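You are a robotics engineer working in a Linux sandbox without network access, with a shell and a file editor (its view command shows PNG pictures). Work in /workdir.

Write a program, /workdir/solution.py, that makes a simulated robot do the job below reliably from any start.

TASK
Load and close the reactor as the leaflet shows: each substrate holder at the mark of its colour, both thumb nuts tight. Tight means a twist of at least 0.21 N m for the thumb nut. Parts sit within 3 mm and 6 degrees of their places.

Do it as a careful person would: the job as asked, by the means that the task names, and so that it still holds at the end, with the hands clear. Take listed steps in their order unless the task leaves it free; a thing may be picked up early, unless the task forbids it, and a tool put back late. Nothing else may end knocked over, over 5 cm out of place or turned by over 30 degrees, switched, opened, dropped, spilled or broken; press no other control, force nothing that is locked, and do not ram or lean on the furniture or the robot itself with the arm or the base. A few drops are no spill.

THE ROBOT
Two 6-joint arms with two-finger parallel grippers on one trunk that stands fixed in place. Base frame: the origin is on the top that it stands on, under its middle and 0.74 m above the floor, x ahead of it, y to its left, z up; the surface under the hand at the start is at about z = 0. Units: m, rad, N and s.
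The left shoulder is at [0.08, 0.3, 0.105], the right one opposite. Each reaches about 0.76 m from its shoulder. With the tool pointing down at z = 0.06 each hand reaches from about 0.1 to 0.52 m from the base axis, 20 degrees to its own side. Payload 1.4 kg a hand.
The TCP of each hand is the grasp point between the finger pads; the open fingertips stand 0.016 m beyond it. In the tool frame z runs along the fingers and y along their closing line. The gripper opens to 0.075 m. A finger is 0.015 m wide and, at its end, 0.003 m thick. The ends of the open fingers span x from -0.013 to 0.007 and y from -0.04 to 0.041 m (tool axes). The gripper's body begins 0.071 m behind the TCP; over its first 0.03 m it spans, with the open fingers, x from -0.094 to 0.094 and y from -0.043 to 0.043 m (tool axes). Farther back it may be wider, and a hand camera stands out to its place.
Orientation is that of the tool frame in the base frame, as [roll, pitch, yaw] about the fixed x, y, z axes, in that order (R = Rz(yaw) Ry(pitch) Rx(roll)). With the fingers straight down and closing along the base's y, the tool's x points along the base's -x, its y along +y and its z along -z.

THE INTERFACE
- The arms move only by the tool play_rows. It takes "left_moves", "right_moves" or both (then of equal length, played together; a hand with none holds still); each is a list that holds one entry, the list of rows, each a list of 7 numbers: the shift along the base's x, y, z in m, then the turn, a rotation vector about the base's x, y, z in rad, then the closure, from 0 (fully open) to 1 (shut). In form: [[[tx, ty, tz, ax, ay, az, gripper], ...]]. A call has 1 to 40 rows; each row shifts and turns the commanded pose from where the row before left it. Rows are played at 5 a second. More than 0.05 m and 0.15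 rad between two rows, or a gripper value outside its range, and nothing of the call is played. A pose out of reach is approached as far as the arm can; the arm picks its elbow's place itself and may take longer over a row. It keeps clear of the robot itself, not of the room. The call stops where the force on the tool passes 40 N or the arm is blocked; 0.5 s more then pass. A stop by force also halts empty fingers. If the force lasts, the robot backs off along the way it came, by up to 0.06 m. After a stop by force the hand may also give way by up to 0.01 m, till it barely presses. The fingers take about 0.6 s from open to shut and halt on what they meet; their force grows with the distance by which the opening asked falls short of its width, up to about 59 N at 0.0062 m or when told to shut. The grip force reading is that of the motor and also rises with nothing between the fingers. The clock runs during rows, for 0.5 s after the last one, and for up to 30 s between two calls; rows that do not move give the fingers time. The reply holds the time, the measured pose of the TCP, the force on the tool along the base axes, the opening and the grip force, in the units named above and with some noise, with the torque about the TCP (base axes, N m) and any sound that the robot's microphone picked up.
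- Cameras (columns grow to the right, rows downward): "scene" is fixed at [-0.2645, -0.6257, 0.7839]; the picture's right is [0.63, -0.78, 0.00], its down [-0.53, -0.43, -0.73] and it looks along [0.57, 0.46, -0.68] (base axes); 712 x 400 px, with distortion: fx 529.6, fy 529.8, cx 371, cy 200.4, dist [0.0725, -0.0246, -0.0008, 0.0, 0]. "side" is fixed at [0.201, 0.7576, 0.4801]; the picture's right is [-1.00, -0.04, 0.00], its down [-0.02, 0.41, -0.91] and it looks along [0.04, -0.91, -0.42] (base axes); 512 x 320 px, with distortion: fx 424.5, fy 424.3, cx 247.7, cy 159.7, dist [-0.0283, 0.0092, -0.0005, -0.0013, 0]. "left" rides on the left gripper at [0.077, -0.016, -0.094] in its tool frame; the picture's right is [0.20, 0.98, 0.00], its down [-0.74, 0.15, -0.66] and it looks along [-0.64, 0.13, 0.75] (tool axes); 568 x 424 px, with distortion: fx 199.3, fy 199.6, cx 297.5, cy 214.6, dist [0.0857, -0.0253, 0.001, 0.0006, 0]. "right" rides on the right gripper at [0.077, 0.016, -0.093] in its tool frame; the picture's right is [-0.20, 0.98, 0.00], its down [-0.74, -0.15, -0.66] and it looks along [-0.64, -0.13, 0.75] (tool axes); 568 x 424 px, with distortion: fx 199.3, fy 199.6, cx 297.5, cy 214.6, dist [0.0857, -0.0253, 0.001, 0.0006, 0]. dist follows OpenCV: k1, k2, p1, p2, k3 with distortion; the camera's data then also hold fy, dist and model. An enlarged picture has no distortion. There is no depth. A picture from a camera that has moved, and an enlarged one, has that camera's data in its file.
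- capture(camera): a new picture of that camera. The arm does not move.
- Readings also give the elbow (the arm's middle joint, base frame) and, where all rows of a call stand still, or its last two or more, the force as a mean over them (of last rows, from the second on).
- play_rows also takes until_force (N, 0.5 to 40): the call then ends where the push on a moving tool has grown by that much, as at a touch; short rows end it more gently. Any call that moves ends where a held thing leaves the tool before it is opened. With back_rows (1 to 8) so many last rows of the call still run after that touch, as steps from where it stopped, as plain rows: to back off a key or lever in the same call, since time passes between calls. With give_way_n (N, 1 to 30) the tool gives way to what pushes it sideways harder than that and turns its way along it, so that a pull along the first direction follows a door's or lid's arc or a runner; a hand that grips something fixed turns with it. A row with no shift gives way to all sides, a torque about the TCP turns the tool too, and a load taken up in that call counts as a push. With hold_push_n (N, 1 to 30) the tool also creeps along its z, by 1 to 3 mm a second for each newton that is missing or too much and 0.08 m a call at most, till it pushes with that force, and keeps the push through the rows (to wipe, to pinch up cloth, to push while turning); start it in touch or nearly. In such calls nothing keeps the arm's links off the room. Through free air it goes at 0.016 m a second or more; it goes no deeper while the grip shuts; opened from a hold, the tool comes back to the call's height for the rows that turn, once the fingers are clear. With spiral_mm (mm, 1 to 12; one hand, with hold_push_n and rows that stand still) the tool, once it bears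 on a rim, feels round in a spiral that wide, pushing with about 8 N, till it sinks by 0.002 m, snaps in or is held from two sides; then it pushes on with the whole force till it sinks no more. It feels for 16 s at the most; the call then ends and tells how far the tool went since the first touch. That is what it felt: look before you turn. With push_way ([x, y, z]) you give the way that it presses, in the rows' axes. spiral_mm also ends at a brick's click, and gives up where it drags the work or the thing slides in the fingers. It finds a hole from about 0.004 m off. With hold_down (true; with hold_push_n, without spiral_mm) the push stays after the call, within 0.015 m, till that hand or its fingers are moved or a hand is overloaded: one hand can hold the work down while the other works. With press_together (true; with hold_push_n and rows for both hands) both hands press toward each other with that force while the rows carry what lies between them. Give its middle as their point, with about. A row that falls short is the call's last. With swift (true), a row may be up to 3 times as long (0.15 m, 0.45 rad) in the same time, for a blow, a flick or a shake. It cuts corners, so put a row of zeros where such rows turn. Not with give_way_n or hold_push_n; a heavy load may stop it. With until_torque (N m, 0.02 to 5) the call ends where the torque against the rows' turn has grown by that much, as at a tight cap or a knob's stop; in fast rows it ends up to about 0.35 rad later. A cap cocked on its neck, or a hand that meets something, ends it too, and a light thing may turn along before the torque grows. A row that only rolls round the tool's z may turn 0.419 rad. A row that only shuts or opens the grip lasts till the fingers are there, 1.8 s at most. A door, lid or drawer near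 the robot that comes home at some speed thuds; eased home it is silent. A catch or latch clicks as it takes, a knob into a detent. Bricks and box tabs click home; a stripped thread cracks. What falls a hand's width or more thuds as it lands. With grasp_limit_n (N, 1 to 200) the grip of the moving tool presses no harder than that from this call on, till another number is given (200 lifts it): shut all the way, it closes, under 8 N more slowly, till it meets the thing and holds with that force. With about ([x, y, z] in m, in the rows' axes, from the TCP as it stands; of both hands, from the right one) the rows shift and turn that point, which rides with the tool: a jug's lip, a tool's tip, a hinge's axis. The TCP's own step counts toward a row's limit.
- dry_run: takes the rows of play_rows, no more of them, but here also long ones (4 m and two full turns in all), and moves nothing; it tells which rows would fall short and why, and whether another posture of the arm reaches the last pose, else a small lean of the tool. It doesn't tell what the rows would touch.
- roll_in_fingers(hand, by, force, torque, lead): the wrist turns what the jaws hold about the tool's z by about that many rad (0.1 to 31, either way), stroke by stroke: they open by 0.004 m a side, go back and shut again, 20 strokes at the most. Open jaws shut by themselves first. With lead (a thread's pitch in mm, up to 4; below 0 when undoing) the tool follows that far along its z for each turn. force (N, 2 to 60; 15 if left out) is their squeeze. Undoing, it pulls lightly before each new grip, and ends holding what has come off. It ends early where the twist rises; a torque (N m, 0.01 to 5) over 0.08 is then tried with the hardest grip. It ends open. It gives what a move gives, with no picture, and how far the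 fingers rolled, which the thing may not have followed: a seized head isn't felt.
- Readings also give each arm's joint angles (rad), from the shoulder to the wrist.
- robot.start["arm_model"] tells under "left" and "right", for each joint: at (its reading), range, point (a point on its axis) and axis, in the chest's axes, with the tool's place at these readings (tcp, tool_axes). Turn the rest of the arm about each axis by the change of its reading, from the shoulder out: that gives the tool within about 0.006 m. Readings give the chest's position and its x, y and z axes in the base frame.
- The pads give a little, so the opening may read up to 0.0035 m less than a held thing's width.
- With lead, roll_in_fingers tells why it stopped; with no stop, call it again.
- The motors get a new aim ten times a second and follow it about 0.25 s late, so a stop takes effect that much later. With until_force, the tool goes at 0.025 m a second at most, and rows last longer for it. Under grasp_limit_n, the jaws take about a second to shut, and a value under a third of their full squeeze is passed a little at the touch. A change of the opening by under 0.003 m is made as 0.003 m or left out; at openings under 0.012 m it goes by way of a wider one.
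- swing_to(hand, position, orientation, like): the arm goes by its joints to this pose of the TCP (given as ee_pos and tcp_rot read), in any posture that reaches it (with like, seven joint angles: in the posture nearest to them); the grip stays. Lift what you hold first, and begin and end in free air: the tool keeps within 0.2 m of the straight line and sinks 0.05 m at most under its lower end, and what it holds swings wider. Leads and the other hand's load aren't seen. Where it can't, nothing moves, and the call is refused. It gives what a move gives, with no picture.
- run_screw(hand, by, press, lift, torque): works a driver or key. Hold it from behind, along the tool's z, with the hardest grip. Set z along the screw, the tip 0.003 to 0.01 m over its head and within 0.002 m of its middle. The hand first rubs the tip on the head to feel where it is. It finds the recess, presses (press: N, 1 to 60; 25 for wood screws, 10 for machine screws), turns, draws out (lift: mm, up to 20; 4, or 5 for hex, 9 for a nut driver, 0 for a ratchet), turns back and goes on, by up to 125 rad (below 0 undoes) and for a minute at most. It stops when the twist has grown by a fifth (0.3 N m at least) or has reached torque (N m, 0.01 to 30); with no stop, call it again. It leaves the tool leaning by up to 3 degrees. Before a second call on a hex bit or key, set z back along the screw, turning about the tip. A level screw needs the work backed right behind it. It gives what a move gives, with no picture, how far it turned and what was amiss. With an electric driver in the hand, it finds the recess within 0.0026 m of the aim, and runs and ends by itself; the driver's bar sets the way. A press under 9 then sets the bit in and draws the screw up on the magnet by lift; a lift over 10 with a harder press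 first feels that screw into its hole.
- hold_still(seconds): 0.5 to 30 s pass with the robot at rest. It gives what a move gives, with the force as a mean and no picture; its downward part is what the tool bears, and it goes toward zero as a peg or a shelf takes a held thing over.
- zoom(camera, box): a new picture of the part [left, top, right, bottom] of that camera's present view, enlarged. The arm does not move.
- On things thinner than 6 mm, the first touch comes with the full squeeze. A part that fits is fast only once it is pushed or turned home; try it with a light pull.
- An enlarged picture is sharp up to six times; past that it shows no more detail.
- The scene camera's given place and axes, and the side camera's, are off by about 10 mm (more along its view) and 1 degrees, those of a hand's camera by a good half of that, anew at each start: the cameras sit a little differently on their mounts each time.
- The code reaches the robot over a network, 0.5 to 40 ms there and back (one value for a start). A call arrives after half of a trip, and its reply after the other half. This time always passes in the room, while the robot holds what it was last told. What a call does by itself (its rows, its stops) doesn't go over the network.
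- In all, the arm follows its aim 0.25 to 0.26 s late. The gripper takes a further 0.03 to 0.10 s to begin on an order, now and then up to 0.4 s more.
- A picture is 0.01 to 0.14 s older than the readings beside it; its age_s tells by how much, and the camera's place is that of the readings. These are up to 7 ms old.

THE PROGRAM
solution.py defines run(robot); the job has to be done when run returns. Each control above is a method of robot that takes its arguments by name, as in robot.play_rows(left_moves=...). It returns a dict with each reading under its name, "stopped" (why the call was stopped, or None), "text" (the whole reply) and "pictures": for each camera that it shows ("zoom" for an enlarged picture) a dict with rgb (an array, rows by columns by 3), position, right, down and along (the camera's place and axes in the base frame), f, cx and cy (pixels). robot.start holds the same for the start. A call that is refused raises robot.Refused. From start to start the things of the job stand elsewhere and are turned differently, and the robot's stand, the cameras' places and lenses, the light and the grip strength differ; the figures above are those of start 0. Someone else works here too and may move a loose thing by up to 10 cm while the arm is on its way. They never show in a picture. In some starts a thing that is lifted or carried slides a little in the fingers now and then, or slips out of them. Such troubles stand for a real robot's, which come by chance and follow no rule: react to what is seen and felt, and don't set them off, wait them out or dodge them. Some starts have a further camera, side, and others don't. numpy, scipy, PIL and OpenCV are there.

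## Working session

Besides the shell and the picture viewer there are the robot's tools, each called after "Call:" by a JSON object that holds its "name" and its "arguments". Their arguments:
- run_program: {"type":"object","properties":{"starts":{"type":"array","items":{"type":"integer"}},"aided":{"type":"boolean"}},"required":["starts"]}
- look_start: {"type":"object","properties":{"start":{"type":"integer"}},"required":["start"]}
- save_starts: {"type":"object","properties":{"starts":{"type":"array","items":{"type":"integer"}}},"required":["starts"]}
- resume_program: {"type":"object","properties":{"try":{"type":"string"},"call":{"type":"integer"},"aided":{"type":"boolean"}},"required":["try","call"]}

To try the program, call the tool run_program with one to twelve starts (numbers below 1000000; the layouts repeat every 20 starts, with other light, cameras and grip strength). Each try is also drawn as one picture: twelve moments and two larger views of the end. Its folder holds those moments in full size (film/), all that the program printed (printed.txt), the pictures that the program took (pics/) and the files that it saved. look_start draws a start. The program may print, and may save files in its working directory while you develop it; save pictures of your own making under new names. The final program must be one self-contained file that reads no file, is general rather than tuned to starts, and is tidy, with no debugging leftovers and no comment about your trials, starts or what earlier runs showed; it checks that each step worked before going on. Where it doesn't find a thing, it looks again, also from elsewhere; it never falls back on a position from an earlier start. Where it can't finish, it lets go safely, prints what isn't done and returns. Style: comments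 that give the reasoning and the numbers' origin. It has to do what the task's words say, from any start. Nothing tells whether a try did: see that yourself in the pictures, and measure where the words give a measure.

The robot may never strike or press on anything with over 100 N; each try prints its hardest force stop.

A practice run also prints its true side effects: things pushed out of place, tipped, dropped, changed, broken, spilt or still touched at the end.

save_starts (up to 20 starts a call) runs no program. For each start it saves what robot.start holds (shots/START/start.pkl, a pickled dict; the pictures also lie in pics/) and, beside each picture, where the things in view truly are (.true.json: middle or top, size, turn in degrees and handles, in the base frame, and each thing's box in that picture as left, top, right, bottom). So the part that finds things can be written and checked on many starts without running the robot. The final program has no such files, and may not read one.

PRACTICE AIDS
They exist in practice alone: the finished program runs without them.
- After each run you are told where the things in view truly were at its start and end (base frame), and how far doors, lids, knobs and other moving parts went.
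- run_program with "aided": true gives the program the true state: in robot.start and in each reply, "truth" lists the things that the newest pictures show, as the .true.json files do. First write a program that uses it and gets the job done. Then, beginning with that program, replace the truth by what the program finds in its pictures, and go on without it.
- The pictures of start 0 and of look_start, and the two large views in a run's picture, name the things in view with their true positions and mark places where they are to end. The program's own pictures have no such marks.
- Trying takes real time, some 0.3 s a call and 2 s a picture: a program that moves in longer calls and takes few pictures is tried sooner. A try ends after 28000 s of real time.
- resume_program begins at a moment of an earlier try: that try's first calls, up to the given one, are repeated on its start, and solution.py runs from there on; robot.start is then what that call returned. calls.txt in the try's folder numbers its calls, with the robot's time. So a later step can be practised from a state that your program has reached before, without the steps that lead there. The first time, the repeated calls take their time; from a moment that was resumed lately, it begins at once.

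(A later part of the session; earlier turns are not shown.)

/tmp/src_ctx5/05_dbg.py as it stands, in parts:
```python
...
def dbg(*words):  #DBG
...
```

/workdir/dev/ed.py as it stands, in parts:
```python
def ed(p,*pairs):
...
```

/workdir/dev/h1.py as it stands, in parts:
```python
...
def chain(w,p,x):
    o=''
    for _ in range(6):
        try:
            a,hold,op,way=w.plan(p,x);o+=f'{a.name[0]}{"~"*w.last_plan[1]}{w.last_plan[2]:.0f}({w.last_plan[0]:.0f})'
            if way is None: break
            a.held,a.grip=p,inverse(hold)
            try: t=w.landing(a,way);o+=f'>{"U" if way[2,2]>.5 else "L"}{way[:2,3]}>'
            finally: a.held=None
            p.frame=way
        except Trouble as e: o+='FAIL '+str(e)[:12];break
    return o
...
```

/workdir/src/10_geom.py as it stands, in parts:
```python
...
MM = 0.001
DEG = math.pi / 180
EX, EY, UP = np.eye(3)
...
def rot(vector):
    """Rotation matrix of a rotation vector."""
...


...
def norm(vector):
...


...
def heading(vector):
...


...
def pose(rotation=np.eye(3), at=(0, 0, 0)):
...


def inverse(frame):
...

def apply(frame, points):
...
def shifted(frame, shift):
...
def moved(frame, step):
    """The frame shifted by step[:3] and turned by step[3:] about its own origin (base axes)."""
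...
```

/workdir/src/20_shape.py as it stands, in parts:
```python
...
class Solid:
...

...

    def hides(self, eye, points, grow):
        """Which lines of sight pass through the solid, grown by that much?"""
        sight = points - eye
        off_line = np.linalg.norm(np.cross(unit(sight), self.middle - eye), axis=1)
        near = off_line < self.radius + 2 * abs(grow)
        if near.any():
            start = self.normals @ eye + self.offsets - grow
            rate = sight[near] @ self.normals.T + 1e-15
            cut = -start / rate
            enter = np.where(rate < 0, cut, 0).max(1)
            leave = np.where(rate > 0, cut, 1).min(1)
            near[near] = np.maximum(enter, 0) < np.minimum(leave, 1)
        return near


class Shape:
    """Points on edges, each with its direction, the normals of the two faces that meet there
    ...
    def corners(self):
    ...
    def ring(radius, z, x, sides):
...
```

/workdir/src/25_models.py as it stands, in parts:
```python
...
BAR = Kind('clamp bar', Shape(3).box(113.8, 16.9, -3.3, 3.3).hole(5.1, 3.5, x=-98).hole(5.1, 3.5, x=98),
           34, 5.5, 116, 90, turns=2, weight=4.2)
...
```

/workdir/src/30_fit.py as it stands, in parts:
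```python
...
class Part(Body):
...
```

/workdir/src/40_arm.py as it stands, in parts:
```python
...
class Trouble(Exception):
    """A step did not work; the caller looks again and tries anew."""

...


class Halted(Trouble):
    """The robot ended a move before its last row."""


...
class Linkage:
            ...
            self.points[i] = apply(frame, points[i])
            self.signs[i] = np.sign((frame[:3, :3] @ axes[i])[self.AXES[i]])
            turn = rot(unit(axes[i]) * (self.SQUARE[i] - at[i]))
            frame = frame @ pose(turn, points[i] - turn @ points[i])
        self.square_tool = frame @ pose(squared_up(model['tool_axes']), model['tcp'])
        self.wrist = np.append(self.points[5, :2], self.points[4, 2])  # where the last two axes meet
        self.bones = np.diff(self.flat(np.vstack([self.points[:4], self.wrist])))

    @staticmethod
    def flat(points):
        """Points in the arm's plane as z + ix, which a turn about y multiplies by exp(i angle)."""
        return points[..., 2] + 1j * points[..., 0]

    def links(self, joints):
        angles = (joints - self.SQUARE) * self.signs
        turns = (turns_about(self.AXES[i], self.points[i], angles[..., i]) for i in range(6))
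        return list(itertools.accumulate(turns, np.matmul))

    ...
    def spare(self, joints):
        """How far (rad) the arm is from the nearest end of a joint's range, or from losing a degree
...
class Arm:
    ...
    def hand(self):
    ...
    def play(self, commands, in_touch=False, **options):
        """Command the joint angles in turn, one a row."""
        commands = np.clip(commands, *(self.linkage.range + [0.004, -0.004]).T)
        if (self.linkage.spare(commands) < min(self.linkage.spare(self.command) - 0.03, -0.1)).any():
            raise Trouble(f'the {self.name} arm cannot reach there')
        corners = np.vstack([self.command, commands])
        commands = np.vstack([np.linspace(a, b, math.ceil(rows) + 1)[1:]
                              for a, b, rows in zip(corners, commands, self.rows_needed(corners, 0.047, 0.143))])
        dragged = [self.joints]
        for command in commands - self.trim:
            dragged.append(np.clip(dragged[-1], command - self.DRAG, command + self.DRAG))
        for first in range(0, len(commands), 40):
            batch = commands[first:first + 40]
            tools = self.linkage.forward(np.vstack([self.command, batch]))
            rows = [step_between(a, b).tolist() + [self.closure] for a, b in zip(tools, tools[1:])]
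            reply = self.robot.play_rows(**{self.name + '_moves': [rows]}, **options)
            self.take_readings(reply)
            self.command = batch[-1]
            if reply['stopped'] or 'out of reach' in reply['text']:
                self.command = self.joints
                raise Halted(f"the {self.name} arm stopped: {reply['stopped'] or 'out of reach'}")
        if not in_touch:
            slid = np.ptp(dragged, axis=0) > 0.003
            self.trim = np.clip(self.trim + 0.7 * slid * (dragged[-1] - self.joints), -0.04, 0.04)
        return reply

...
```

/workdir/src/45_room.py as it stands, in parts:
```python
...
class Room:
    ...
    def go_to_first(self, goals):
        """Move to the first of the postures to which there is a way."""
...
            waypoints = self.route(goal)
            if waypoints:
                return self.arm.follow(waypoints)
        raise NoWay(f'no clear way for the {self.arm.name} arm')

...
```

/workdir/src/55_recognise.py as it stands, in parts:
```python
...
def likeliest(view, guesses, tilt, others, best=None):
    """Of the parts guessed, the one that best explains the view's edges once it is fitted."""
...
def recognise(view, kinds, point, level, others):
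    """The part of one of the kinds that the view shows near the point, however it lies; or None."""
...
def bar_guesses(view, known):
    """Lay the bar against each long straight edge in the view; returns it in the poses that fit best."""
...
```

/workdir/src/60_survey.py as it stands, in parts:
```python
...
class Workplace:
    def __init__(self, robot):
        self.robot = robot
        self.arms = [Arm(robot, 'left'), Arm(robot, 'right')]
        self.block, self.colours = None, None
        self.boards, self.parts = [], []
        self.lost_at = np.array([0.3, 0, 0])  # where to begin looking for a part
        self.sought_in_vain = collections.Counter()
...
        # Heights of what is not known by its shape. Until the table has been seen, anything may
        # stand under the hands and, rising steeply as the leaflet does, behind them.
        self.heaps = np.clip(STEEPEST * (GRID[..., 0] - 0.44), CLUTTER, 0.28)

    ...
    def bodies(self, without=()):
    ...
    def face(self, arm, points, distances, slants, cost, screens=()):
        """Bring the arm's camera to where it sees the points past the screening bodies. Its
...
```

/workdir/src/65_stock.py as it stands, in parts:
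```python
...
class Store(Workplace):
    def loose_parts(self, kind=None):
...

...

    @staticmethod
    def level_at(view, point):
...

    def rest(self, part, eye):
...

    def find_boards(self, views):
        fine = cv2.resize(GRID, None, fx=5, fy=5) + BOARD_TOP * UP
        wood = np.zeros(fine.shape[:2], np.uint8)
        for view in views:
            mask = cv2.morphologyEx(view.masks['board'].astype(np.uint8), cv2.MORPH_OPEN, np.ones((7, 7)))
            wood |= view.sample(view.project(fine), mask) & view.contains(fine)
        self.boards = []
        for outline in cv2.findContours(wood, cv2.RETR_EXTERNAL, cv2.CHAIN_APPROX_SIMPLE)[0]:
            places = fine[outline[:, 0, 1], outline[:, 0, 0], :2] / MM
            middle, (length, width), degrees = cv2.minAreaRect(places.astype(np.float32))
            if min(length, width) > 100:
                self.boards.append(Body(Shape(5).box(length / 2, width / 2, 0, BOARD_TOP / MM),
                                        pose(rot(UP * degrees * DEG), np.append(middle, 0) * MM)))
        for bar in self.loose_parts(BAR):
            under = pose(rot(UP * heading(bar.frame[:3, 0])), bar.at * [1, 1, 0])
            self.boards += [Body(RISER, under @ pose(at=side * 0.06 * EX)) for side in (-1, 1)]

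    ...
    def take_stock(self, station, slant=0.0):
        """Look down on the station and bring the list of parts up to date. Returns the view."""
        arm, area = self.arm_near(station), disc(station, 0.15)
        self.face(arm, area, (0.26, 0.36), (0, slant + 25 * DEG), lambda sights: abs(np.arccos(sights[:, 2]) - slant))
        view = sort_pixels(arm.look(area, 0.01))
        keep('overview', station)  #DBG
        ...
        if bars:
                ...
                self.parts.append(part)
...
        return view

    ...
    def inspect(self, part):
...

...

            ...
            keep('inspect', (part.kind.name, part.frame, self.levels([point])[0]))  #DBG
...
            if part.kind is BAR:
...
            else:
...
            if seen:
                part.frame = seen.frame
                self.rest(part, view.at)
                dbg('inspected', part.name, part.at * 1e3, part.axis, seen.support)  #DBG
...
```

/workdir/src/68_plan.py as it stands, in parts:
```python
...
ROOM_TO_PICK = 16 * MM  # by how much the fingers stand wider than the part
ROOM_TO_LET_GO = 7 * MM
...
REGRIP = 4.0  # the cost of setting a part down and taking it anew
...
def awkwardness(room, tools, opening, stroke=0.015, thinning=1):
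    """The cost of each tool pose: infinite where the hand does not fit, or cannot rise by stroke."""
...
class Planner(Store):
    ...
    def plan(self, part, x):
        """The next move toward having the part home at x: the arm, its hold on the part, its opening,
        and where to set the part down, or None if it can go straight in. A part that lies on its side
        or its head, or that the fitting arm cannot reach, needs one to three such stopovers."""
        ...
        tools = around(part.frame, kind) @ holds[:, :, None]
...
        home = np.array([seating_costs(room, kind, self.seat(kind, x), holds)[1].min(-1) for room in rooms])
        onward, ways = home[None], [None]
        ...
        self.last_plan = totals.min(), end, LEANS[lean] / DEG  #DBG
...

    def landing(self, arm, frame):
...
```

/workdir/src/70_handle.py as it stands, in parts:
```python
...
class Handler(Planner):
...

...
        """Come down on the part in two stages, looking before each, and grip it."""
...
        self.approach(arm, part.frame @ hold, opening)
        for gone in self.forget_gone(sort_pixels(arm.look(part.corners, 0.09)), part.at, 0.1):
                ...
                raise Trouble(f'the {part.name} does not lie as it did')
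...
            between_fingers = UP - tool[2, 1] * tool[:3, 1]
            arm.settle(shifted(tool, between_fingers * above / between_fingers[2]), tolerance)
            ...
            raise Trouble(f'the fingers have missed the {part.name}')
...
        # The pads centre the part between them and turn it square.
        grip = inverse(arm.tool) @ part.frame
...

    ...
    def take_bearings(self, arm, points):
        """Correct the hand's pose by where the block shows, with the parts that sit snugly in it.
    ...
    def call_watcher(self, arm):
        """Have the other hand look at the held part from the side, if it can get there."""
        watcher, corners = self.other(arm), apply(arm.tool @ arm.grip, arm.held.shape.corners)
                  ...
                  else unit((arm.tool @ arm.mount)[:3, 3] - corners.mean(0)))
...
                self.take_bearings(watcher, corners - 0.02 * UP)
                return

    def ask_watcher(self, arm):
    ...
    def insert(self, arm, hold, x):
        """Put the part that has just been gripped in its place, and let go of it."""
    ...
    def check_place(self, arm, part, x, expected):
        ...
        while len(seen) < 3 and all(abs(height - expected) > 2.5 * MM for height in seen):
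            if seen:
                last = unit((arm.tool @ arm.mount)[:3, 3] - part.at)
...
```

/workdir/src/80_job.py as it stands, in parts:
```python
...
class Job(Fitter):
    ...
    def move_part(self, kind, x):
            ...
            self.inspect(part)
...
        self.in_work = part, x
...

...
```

```bash
cd /workdir && cat > /tmp/e10.py <<'EOF'
import sys;sys.path.insert(0,'dev')
from ed import ed
ed('src/20_shape.py','''    def hides(self, eye, points, grow):''','''    def top(self, points, up):
        """How far above each point the solid's upper side lies; zero beside the solid."""
        rate = self.normals @ up + 1e-15
        cut = -(points @ self.normals.T + self.offsets) / rate
        top, bottom = cut[:, rate > 0].min(1), cut[:, rate < 0].max(1)
        return np.where(top > bottom, top, 0)

    def hides(self, eye, points, grow):''')
ed('src/65_stock.py',('    def levels','    @staticmethod\n    def level_at'),'''    def levels(self, points, without=None):
        """The height of the ground under each point: the table, a board, the block or a fitted part."""
        on_table = np.asarray(points) * [1, 1, 0]
        return np.max([solid.top(apply(inverse(body.frame), on_table), body.frame[2, :3])
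                       for body in self.bodies(without or self.loose_parts()) for solid in body.shape.solids], axis=0)

''',('    @staticmethod\n    def rest','    def find_boards'),'''    def rest(self, part, eye):
        """A picture tells distance and tilt least well: let the part settle on the ground along the
        line of sight, unless it clearly lies on something else. The ground's edges are known to 5 mm."""
        points = apply(part.frame, part.shape.skin)
        ticks = np.linspace(-1, 1, 13)
        tilts = np.array(list(itertools.product(ticks, ticks, [0]))) * [7 if part.kind is BAR else 2, 2, 0] * DEG
        tilts = tilts @ rot(UP * heading(part.frame[:3, 0])).T
        heights = points[:, 2] + np.cross(tilts[:, None], points - part.at)[..., 2]
        drops = min(((heights - self.levels(points + aside, [part])).min(1)
                     for aside in Shape.ring(5 * MM, 0, 0, 5)), key=lambda drops: abs(drops.max()))
        if abs(drops.max()) < 9 * MM:
            slide = (part.at - eye) * drops.max() / (eye - part.at)[2]
            part.frame = moved(part.frame, np.append(slide, tilts[drops.argmax()]))
        dbg('  drop', drops.max() * 1e3, tilts[drops.argmax()] / DEG)  #DBG

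''',"                self.rest(part, view.at, [level])\n","""                drop = part.corners[:, 2].min() - level
                part.frame = shifted(part.frame, (drop < 7 * MM) * drop * (part.at - view.at) / (view.at - part.at)[2])
""","self.rest(part, view.at, self.levels(apply(part.frame, part.shape.skin)))","self.rest(part, view.at)",
("            seen = None if part.kind is BAR","            if seen:"),'''            guesses = [Part(part.kind, shifted(part.frame, UP * rise * MM)) for rise in (0, -5, 5, -10, 10)]
            if part.kind is BAR:
                seen = likeliest(view, guesses + bar_guesses(view, others), 0.1, others)
            else:
                seen = likeliest(view, guesses, 0.1, others, recognise(view, [part.kind], point, self.levels([point])[0], others))
''')
ed('src/40_arm.py','''class Halted(Trouble):''','''class NoWay(Trouble):
    """No clear way was found, and nothing has moved."""


class Halted(Trouble):''',"(self.linkage.spare(commands) < -0.1).any()","(self.linkage.spare(commands) < min(self.linkage.spare(self.command) - 0.03, -0.1)).any()")
ed('src/45_room.py',"        for goal in goals[:6]:\n","        for goal in [*goals[:3], *goals[3:150:25]]:  # the first ones tend to be alike\n","raise Trouble(f'no clear way","raise NoWay(f'no clear way")
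ed('src/60_survey.py',"        self.sought_in_vain = collections.Counter()\n","        self.sought_in_vain = collections.Counter()\n        self.failed_picks = []  # tool poses\n")
ed('src/68_plan.py','''the arm, its hold on the part, and
        where to set''','''the arm, its hold on the part, its opening,
        and where to set''',
"        picks = np.array([awkwardness(room, tools, opening) for room in rooms])\n",
'''        picks, tight = (np.array([awkwardness(room, tools, kind.width + play) for room in rooms])
                        for play in (ROOM_TO_PICK, ROOM_TO_LET_GO))
        narrow = tight + 1.5 * REGRIP < picks
        picks[narrow] = tight[narrow] + 1.5 * REGRIP
        for failed in self.failed_picks:
            picks += REGRIP * np.exp(-(((tools - failed) / [0.6, 0.6, 0.6, 0.02]) ** 2).sum((-1, -2)))
''',
"        return self.arms[side], inverse(part.frame) @ tools[end, lean, turn], None if way is None else way[0]\n",
"""        opening = kind.width + ROOM_TO_LET_GO if narrow[side, end, lean, turn] else opening
        return self.arms[side], inverse(part.frame) @ tools[end, lean, turn], opening, None if way is None else way[0]
""")
ed('src/70_handle.py',"def pick(self, arm, part, hold):","def pick(self, arm, part, hold, opening):",
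"        kind, opening = part.kind, part.kind.width + ROOM_TO_PICK\n",
"""        kind, tool = part.kind, part.frame @ hold
        deeper = 1.5 * MM * min(sum(norm((tool - failed)[:3, 3]) < 0.02 for failed in self.failed_picks), 2)
        self.failed_picks.append(tool)
""","            tool = part.frame @ hold\n","            tool = part.frame @ hold @ pose(at=UP * deeper)\n",
"        # The pads centre the part","        self.failed_picks.pop()\n        # The pads centre the part",
"""        self.face(watcher, corners, (0.2, 0.38), (45 * DEG, 75 * DEG), lambda sights: 0.7 * (sights @ unsure) ** 2,
                  [arm.hand()])
        self.take_bearings(watcher, corners - 0.02 * UP)
""","""        for slants in ((45 * DEG, 75 * DEG), (30 * DEG, 60 * DEG)):
            with contextlib.suppress(NoWay):
                self.face(watcher, corners, (0.2, 0.38), slants, lambda sights: 0.7 * (sights @ unsure) ** 2, [arm.hand()])
                self.take_bearings(watcher, corners - 0.02 * UP)
                return
""","from the side.\"\"\"","from the side, if it can get there.\"\"\"")
ed('src/80_job.py',"arm, hold, stopover = self.plan(part, x)\n        self.pick(arm, part, hold)","arm, hold, opening, stopover = self.plan(part, x)\n        self.pick(arm, part, hold, opening)")
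ed('dev/h1.py',"a,hold,way=","a,hold,op,way=")
EOF
python /tmp/e10.py && ./build.sh; W=150 dev/t.sh 030_start70 1060 1110 "TROUBLE|ARC|SEAT|bearings|fingers" | head -20
```

```text
2353 solution.py
[1060 1872s] TROUBLE the right arm stopped: stopped in row 5 (right hand): the held thing left the tool tighten>screw>turn>steer>play
[1063 1876s] fingers 0.03 0.03 0
[1068 1882s] bearings right 0.7182 [ -0.32 -2.41 -0.81 -15.77 -3.22 -6.2 ]
[1068 1882s] SEAT thumb nut 0.9946 0.2723 [ 0.32 0.18 -5.36 14.45 3.08 488.19]
[1068 1882s] ARC right 265 10
[1071 1893s] bearings right 0.778 [ -0.68 0.76 -0.3 -15.51 2.08 0.81]
[1074 1900s] fingers 0 0.0296 29.8
[1077 1904s] fingers 0 0.0306 50.1
[1080 1909s] fingers 0 0.031 50.8
[1089 1923s] fingers 0.046 0.0462 0
[1092 1925s] bearings right 0.7156 [-1.82 -0.63 0.95 12.01 4.8 -4.46]
[1092 1925s] SEAT thumb nut 0.9605 -0.2298 [ 0.26 -0.7 -6.03 5.28 2.01 -93.48]
[1092 1925s] ARC right 230 5
[1098 1935s] bearings right 0.7095 [-1.13 -0.34 0.4 -1.08 9.12 -1.59]
[1103 1946s] fingers 0 0 4.1
[1103 1946s] TROUBLE the fingers have missed the thumb nut tighten>screw
[1106 1951s] fingers 0.03 0.03 0.1
```

```bash
cd /workdir && wc -l src/*.py && ls dev runs | head -120
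```

```text
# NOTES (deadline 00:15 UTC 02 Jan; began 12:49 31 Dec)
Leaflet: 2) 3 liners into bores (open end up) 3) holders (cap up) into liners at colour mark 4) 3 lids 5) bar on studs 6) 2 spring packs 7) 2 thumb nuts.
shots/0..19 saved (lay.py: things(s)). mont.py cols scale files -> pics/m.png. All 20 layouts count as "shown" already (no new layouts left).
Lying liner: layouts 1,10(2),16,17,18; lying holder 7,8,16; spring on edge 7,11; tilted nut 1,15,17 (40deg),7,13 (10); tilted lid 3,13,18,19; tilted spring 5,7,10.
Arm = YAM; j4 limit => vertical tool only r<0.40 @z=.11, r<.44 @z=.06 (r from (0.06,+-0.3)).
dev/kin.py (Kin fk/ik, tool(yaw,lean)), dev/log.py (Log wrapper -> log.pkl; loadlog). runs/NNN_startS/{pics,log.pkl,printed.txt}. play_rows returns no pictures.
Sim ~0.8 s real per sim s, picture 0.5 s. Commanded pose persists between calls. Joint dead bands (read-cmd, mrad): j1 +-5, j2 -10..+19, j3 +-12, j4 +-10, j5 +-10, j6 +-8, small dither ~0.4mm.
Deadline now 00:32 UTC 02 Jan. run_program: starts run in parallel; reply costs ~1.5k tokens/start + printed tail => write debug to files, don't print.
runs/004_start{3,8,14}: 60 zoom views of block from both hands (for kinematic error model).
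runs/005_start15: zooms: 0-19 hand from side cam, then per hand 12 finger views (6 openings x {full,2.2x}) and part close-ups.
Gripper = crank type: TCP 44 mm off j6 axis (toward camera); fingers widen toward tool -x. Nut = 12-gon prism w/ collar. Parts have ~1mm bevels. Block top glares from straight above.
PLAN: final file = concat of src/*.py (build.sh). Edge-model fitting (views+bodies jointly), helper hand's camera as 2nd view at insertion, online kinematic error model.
Error model (found): joint offsets sd 30 mrad (j4-6 up to 90), cam mount 5mm/7mrad, base 8mm/8mrad, little sag; rest <1.5mm. Single block view has ~4 mrad (about block) + 1mm depth noise. cx,cy are from pixel corner (-0.5).
Block (mm): plate 240x100x10; body 220x70.4, top z 56.2; bores x=0,+-56 r18.35; studs x=+-98 r4 top 116; marks x+-14, y -24..-35 (blue x=-56, orange, green +56 in starts seen).
src/10_geom,20_shape,30_fit written (View, Body, fit, support). dev/dv.py = dev helpers (draw, show, zooms, shape_ba).
    14 src/00_head.py
    28 src/05_dbg.py
    90 src/10_geom.py
   128 src/20_shape.py
    82 src/25_models.py
   217 src/30_fit.py
   361 src/40_arm.py
    96 src/45_room.py
    74 src/50_see.py
   189 src/55_recognise.py
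   177 src/60_survey.py
   171 src/65_stock.py
   150 src/68_plan.py
   332 src/70_handle.py
    80 src/75_nuts.py
   164 src/80_job.py
  2353 total
dev:
a1.py
a10.py
a11.py
a2.py
a3.py
a3b.py
a4.py
a5.py
a6.py
a7.py
a7b.py
a8.py
a9.py
b1.py
b2.py
b3.py
base.py
c1.py
c2.py
c3.py
c4.py
campose.pkl
campose2.pkl
d1.py
d2.py
d3.py
d4.py
d5.py
d6.py
dv.py
e1.py
e2.py
e3.py
ed.py
f1.py
f2.py
f3.py
f4.py
f5.py
f5.sh
f6.py
fing.pkl
g1.py
g2.py
g3.py
g4.py
g5.py
g6.py
g7.py
h1.py
h2.py
hyst.pkl
i1.py
i2.py
i3.py
i4.py
j1.py
j2.py
j3.py
j4.py
j5.py
j6.py
j7.py
k1.py
k2.py
kin.py
log.py
ov.py
p.sh
plot.py
resume.py
smoke.py
t.sh
t1.py
v.sh
x_a.py
x_b.py
x_c.py
x_fr.py
x_load.py
x_s.py
x_state.py
x_survey.py
x_truth.py

runs:
002_start0
003_start0
004_start14
004_start3
004_start8
005_start15
006_start0
006_start7
007_start12
008_start12
008_start4
009_start12
010_start12
011_start12
012_start12
013_start12
014_start0
014_start12
014_start4
015_start0
015_start12
015_start6
016_start12
017_start0
017_start12
017_start6
018_start0
019_start0
020_start6
021_start1
021_start10
021_start12
021_start13
```

```bash
cd /workdir && cat src/00_head.py src/05_dbg.py src/10_geom.py src/20_shape.py src/25_models.py
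```

```text
"""Load and close the reactor: liners, substrate holders, lids, clamp bar, spring packs, thumb nuts.

The arms are soft and their readings are off by degrees, while the fits leave about a millimetre.
So everything is measured with the hand cameras, by fitting the parts' known shapes to edges:

1. Each hand looks at the block from many postures, which gives its place and the arm's errors.
2. The table is surveyed for the parts, and for what has to be kept clear of.
3. Each part is inspected, picked up and brought over its place. There the camera shows both the
   block and the part in the fingers, and the part is lined up, lowered and pressed home.
4. The nuts are turned stroke by stroke until the twist shows that they are tight.

Every step is checked. After a mishap the robot frees its hands, looks again and goes on from there.
"""

import pickle, time  #DBG
_dbg_file = [None]  #DBG
_clock = [0, 0]  #DBG
def dbg(*words):  #DBG
    import numpy  #DBG
    numpy.set_printoptions(precision=2, suppress=True, linewidth=220)  #DBG
    if _dbg_file[0] is None: return  #DBG
    print(f'[{_clock[0]} {_clock[1]:.0f}s]', *[f'{w:.4g}' if isinstance(w, float) else w for w in words], file=_dbg_file[0], flush=True)  #DBG
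def keep(name, thing):  #DBG
    if _dbg_file[0] is not None:  #DBG
        with open('kept.pkl', 'ab') as f: pickle.dump((name, _clock[0], thing), f)  #DBG
class Log:  #DBG
    def __init__(s, robot):  #DBG
        s._r = robot; s.start = robot.start; s.Refused = robot.Refused; s._f = open('log.pkl', 'wb'); s._n = 0  #DBG
        _dbg_file[0] = open('dbg.txt', 'w'); s.truth = robot.start.get('truth'); s._put('start', {}, robot.start)  #DBG
    def _put(s, name, kw, r):  #DBG
        d = dict(r); d['pictures'] = {c: {k: v for k, v in p.items() if k != 'rgb'} for c, p in r.get('pictures', {}).items()}  #DBG
        _clock[:] = s._n, r.get('time', _clock[1]); s.last = r  #DBG
        if r.get('truth'): s.truth = r['truth']  #DBG
        pickle.dump((s._n, name, kw, d, time.time()), s._f); s._f.flush(); s._n += 1  #DBG
        extra = [x for x in r['text'].split('\n') if x and not x.startswith(('left_', 'right_', 'time:', 'chest ')) and 'allow a turn' not in x]  #DBG
        if name not in ('zoom', 'capture') and (extra or r.get('stopped')): dbg('REPLY', name, r.get('stopped'), extra)  #DBG
    def __getattr__(s, name):  #DBG
        def f(**kw):  #DBG
            r = getattr(s._r, name)(**kw); s._put(name, kw, r); return r  #DBG
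        return f  #DBG
def snapshot(w):  #DBG
    keep('state', dict(arms=[{k: getattr(a, k) for k in ('errors', 'mount', 'command', 'joints', 'closure', 'opening', 'grip', 'trim', 'drift', 'table')} | {'held': w.parts.index(a.held) if a.held else None} for a in w.arms], block=w.block.frame, colours=w.colours, heaps=w.heaps, boards=[(b.shape.corners.max(0), b.frame) for b in w.boards], parts=[(p.kind.name, p.frame, p.colour, p.place) for p in w.parts]))  #DBG
import collections
import contextlib
import functools
import itertools
import math

import cv2
import numpy as np
from scipy.spatial import ConvexHull, cKDTree

MM = 0.001
DEG = math.pi / 180
EX, EY, UP = np.eye(3)
CHANCE = np.random.default_rng(0)  # views and detours are found by sampling


# ---------------------------------------------------------------------------------------------
# Rigid motions
# ---------------------------------------------------------------------------------------------

def rot(vector):
    """Rotation matrix of a rotation vector."""
    return cv2.Rodrigues(np.asarray(vector, float))[0]


def rotvec(matrix):
    """Rotation vector of a rotation matrix (OpenCV rounds very small turns to zero)."""
    sine = 0.5 * np.array([matrix[2, 1] - matrix[1, 2], matrix[0, 2] - matrix[2, 0],
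                           matrix[1, 0] - matrix[0, 1]])
    if np.trace(matrix) > 2.9999:
        return sine
    return cv2.Rodrigues(np.ascontiguousarray(matrix))[0].ravel()


def norm(vector):
    return float(np.linalg.norm(vector))


def unit(vectors):
    return vectors / np.maximum(np.linalg.norm(vectors, axis=-1, keepdims=True), 1e-12)


def wrap(angle):
    return (angle + math.pi) % (2 * math.pi) - math.pi


def heading(vector):
    return math.atan2(vector[1], vector[0])


def angle_between(a, b):
    return math.acos(np.clip(unit(a) @ unit(b), -1, 1))


def turn_onto(a, b):
    """The shortest rotation that takes direction a to direction b."""
    axis = np.cross(a, b)
    if norm(axis) < 1e-9:
        axis = np.cross(a, [0.6, 0.8, 0.01])
    return rot(unit(axis) * angle_between(a, b))


def pose(rotation=np.eye(3), at=(0, 0, 0)):
    frame = np.eye(4)
    frame[:3, :3], frame[:3, 3] = rotation, at
    return frame


def inverse(frame):
    return np.linalg.inv(frame)  # transposing would let rounding errors grow in chained corrections


def apply(frame, points):
    return np.asarray(points) @ frame[:3, :3].T + frame[:3, 3]


def shifted(frame, shift):
    return pose(frame[:3, :3], frame[:3, 3] + shift)


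def moved(frame, step):
    """The frame shifted by step[:3] and turned by step[3:] about its own origin (base axes)."""
    return pose(rot(step[3:]) @ frame[:3, :3], frame[:3, 3] + step[:3])


def step_between(a, b):
    """The step that moves frame a to frame b."""
    return np.concatenate([b[:3, 3] - a[:3, 3], rotvec(b[:3, :3] @ a[:3, :3].T)])


# ---------------------------------------------------------------------------------------------
# Shapes: the edges that a camera can see, and convex solids for hiding and collision tests
# ---------------------------------------------------------------------------------------------

class Solid:
    """A convex solid, kept as the planes that bound it."""

    def __init__(self, corners):
        self.corners = np.asarray(corners, float)
        planes = np.unique(ConvexHull(self.corners).equations.round(6), axis=0)
        self.normals, self.offsets = planes[:, :3], planes[:, 3]
        self.middle = (self.corners.min(0) + self.corners.max(0)) / 2
        self.radius = np.linalg.norm(self.corners - self.middle, axis=1).max()

    def distance(self, points):
        """A lower bound of each point's distance; below zero inside."""
        return (points @ self.normals.T + self.offsets).max(1)

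    def skin(self, spacing):
        """Points that cover the surface."""
        ticks = [np.linspace(low, high, math.ceil((high - low) / spacing) + 1)
                 for low, high in zip(self.corners.min(0), self.corners.max(0))]
        grid = np.stack(np.meshgrid(*ticks), -1).reshape(-1, 3)
        heights = grid @ self.normals.T + self.offsets
        onto = grid - heights.max(1, keepdims=True) * self.normals[heights.argmax(1)]
        near = (np.abs(heights.max(1)) < spacing / 2) & (self.distance(onto) < 0.2 * MM)
        return np.vstack([onto[near], self.corners])

    def top(self, points, up):
        """How far above each point the solid's upper side lies; zero beside the solid."""
        rate = self.normals @ up + 1e-15
        cut = -(points @ self.normals.T + self.offsets) / rate
        top, bottom = cut[:, rate > 0].min(1), cut[:, rate < 0].max(1)
        return np.where(top > bottom, top, 0)

    def hides(self, eye, points, grow):
        """Which lines of sight pass through the solid, grown by that much?"""
        sight = points - eye
        off_line = np.linalg.norm(np.cross(unit(sight), self.middle - eye), axis=1)
        near = off_line < self.radius + 2 * abs(grow)
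        if near.any():
            start = self.normals @ eye + self.offsets - grow
            rate = sight[near] @ self.normals.T + 1e-15
            cut = -start / rate
            enter = np.where(rate < 0, cut, 0).max(1)
            leave = np.where(rate > 0, cut, 1).min(1)
            near[near] = np.maximum(enter, 0) < np.minimum(leave, 1)
        return near


class Shape:
    """Points on edges, each with its direction, the normals of the two faces that meet there
    and the weight that it has where both faces show (on the outline it weighs 1).
    The builders take millimetres."""

    def __init__(self, spacing):
        self.spacing = spacing
        self.edges = np.zeros((0, 13))
        self.solids = []
        self.mouth = None

    def skin(self):
        return np.vstack([solid.skin(np.clip(solid.radius / 8, 2.5 * MM, 5 * MM)) for solid in self.solids])

    def corners(self):
        return np.vstack([solid.corners for solid in self.solids])

    def edge(self, a, b, normal_1, normal_2, crease):
        count = max(1, round(norm(b - a) / self.spacing))
        points = a + np.outer((np.arange(count) + 0.5) / count, b - a)
        rest = np.concatenate([unit(b - a), normal_1, normal_2, [crease]])
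        self.edges = np.vstack([self.edges, np.hstack([points * MM, np.tile(rest, (count, 1))])])

    def loft(self, rings, creases, upright_crease):
        """Edges of the surface through level rings. They run up the outside and down a hole;
        level faces adjoin the first and the last one."""
        rings = np.asarray(rings, float)
        onward = np.roll(rings, -1, axis=1)
        faces = unit(np.cross(onward[:-1] - rings[:-1], rings[1:] - rings[:-1]))
        level = np.tile(UP * np.sign(rings[-1, 0, 2] - rings[0, 0, 2]), (1, rings.shape[1], 1))
        faces = np.concatenate([-level, faces, level])
        for i, j in np.ndindex(rings.shape[:2]):
            if creases[i] is not None:
                self.edge(rings[i, j], onward[i, j], faces[i, j], faces[i + 1, j], creases[i])
            if i and upright_crease is not None:
                self.edge(rings[i - 1, j], rings[i, j], faces[i, j - 1], faces[i, j], upright_crease)

    @staticmethod
    def ring(radius, z, x, sides):
        angles = (np.arange(sides) + 0.5) * 2 * math.pi / sides
        return np.c_[x + radius * np.cos(angles), radius * np.sin(angles), np.full(sides, z)]

    def drum(self, radius, low, high, x=0.0, bevel=0.0, sides=48, crease=1.0):
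        if bevel:
            profile = [(radius - bevel, low), (radius, low + bevel),
                       (radius, high - bevel), (radius - bevel, high)]
            creases = [0, 0.3, 0.3, 0]
        else:
            profile, creases = [(radius, low), (radius, high)], [crease, crease]
        self.loft([self.ring(r, z, x, sides) for r, z in profile], creases, 0)
        corners = [self.ring(r, z, x, min(sides, 16)) for r, z in profile]
        self.solids.append(Solid(np.vstack(corners) * MM))
        return self

    def box(self, half_x, half_y, low, high, crease=1.0):
        rings = [[(i * half_x, j * half_y, z) for i, j in ((1, 1), (-1, 1), (-1, -1), (1, -1))]
                 for z in (low, high)]
        self.loft(rings, [crease, crease], crease / 3)
        self.solids.append(Solid(np.vstack(rings) * MM))
        return self

    def outline(self, corners, normal):
        """A closed figure on a flat face."""
        corners = np.asarray(corners, float)
        for a, b in zip(corners, np.roll(corners, -1, axis=0)):
            self.edge(a, b, normal, normal, 1.0)
        return self

    def hole(self, radius, z, facing=1, x=0.0):
        return self.outline(self.ring(radius, z, x, 48 if radius > 8 else 24), UP * facing)

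    def well(self, radius, floor, mouth):
        self.mouth = np.array([radius, floor, mouth]) * MM
        return self.hole(radius, floor).hole(radius, mouth)


# All sizes were measured with the hand cameras. The block's frame lies on the table under its
# middle, with x through the bores and the colour marks on its -y side.
BLOCK_TOP = 56.2 * MM
STUD_TOP = 116 * MM
BORES = (-56 * MM, 0.0, 56 * MM)
STUDS = (-98 * MM, 98 * MM)
MARK_Y = -29.5 * MM
BOARD_TOP = 8 * MM
RISER_TOP = 20 * MM  # two strips of wood hold the bar off its board
COLOURS = ('blue', 'orange', 'green')


def block_shape():
    top = BLOCK_TOP / MM
    shape = Shape(3).box(120, 50, 0, 10.2, crease=0.3).box(110.1, 35.2, 10.2, top)
    for x in np.array(BORES) / MM:
        shape.hole(18.35, top, x=x)
        shape.outline([(x - 14, -35.2, top), (x + 14, -35.2, top), (x + 14, -24, top),
                       (x - 14, -24, top)], UP)
    for x in np.array(STUDS) / MM:
        shape.drum(4, top - 0.8, STUD_TOP / MM, x, bevel=0.8, sides=24)
    return shape


BLOCK = block_shape()
FLIP = pose(rot(EX * math.pi))


class Kind:
    """A kind of part. Its frame lies in its middle, with z pointing up once it is in the reactor.
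    In mm: its width between the fingers; how far these reach down it; and the height of its
    underside as it begins to enter, and when it is home. It can be held at so many turns about z,
    and goes in with either of so many ends up. Its weight (N) is given where it bends the arm."""

    def __init__(self, name, shape, width, bite, entry, seat, turns=36, ends=1, weight=0.0):
        self.name, self.shape, self.turns = name, shape, np.arange(turns) * 2 * math.pi / turns
        self.ends, self.weight = [np.eye(4), FLIP][:ends], weight
        self.width, self.bite, self.entry, self.seat = np.array([width, bite, entry, seat]) * MM
        self.half = shape.corners[:, 2].max()

    def fills(self, opening):
        """Whether shut fingers that read this opening can be holding such a part (the pads give)."""
        return abs(opening + 1 * MM - self.width) < 3 * MM


LINER = Kind('liner', Shape(2.5).drum(18.12, -26, 26, bevel=1.2).well(14.08, -22, 24.8), 36, 12, 56.2, 20)
HOLDER = Kind('holder', Shape(2).drum(12.82, -30, -22.8, bevel=0.8).drum(11.8, 14.1, 30, bevel=0.8), 24, 9, 72, 24)
LID = Kind('lid', Shape(2.5).drum(22.12, -12.5, 12.5, bevel=0.9).hole(19, -12.5, facing=-1), 44, 14, 72, 65)
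BAR = Kind('clamp bar', Shape(3).box(113.8, 16.9, -3.3, 3.3).hole(5.1, 3.5, x=-98).hole(5.1, 3.5, x=98),
           34, 5.5, 116, 90, turns=2, weight=4.2)
SPRING = Kind('spring pack', Shape(1.5).drum(11.08, -6, 6, crease=0.3).hole(5.6, 6).hole(5.6, -6, facing=-1),
              22, 9, 116, 97, ends=2)
NUT = Kind('thumb nut', Shape(1.5).drum(16.15, -4, 8.5, sides=12).drum(9, -8.5, -4).hole(4.35, 8.5)
           .hole(4.35, -8.5, facing=-1), 31, 11, 116, 114.4, turns=12)
NUT_DOWN = 109 * MM  # a nut is put on its stud's tip, and from there screwed down onto the spring pack
# The leaflet's steps in their order: a kind of part, and its place along the block.
LEAFLET = [*itertools.product((LINER, HOLDER, LID), BORES), (BAR, 0.0), *itertools.product((SPRING, NUT), STUDS)]

FULL_OPENING = 75 * MM
FINGERTIP = 16 * MM
# Sections of a finger from its root to its tip, in mm and tool axes:
# z, least x, most x, and how far its inner and outer faces lie beyond half the opening.
FINGER = ((-46, -60.6, 7, 3.1, 22.2), (-11, -28.9, 7, 0.8, 7.65), (16, -5, 7, 0, 2.85))


@functools.lru_cache(maxsize=64)
def hand_shape(opening):
    """The fingers' outline, and solids for the fingers, their wings and the rail."""
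    shape, half = Shape(1.5), opening / MM / 2
    boxes = [((-90, 8), (-55, 55), (-90, -52))]
    for side in (1, -1):
        rings = []
        for z, back, front, inner, outer in FINGER:
            low, high = sorted((side * (half + inner), side * (half + outer)))
            rings.append([(front, high, z), (back, high, z), (back, low, z), (front, low, z)])
        shape.loft(rings, [None, 0, 0], 0)
        shape.solids += [Solid(np.vstack(pair) * MM) for pair in zip(rings, rings[1:])]
        boxes.append(((-94, 8), (side * (half + 3), side * (half + 27)), (-72, -45)))
    shape.solids += [Solid(np.array(list(itertools.product(*box))) * MM) for box in boxes]
    return shape
```

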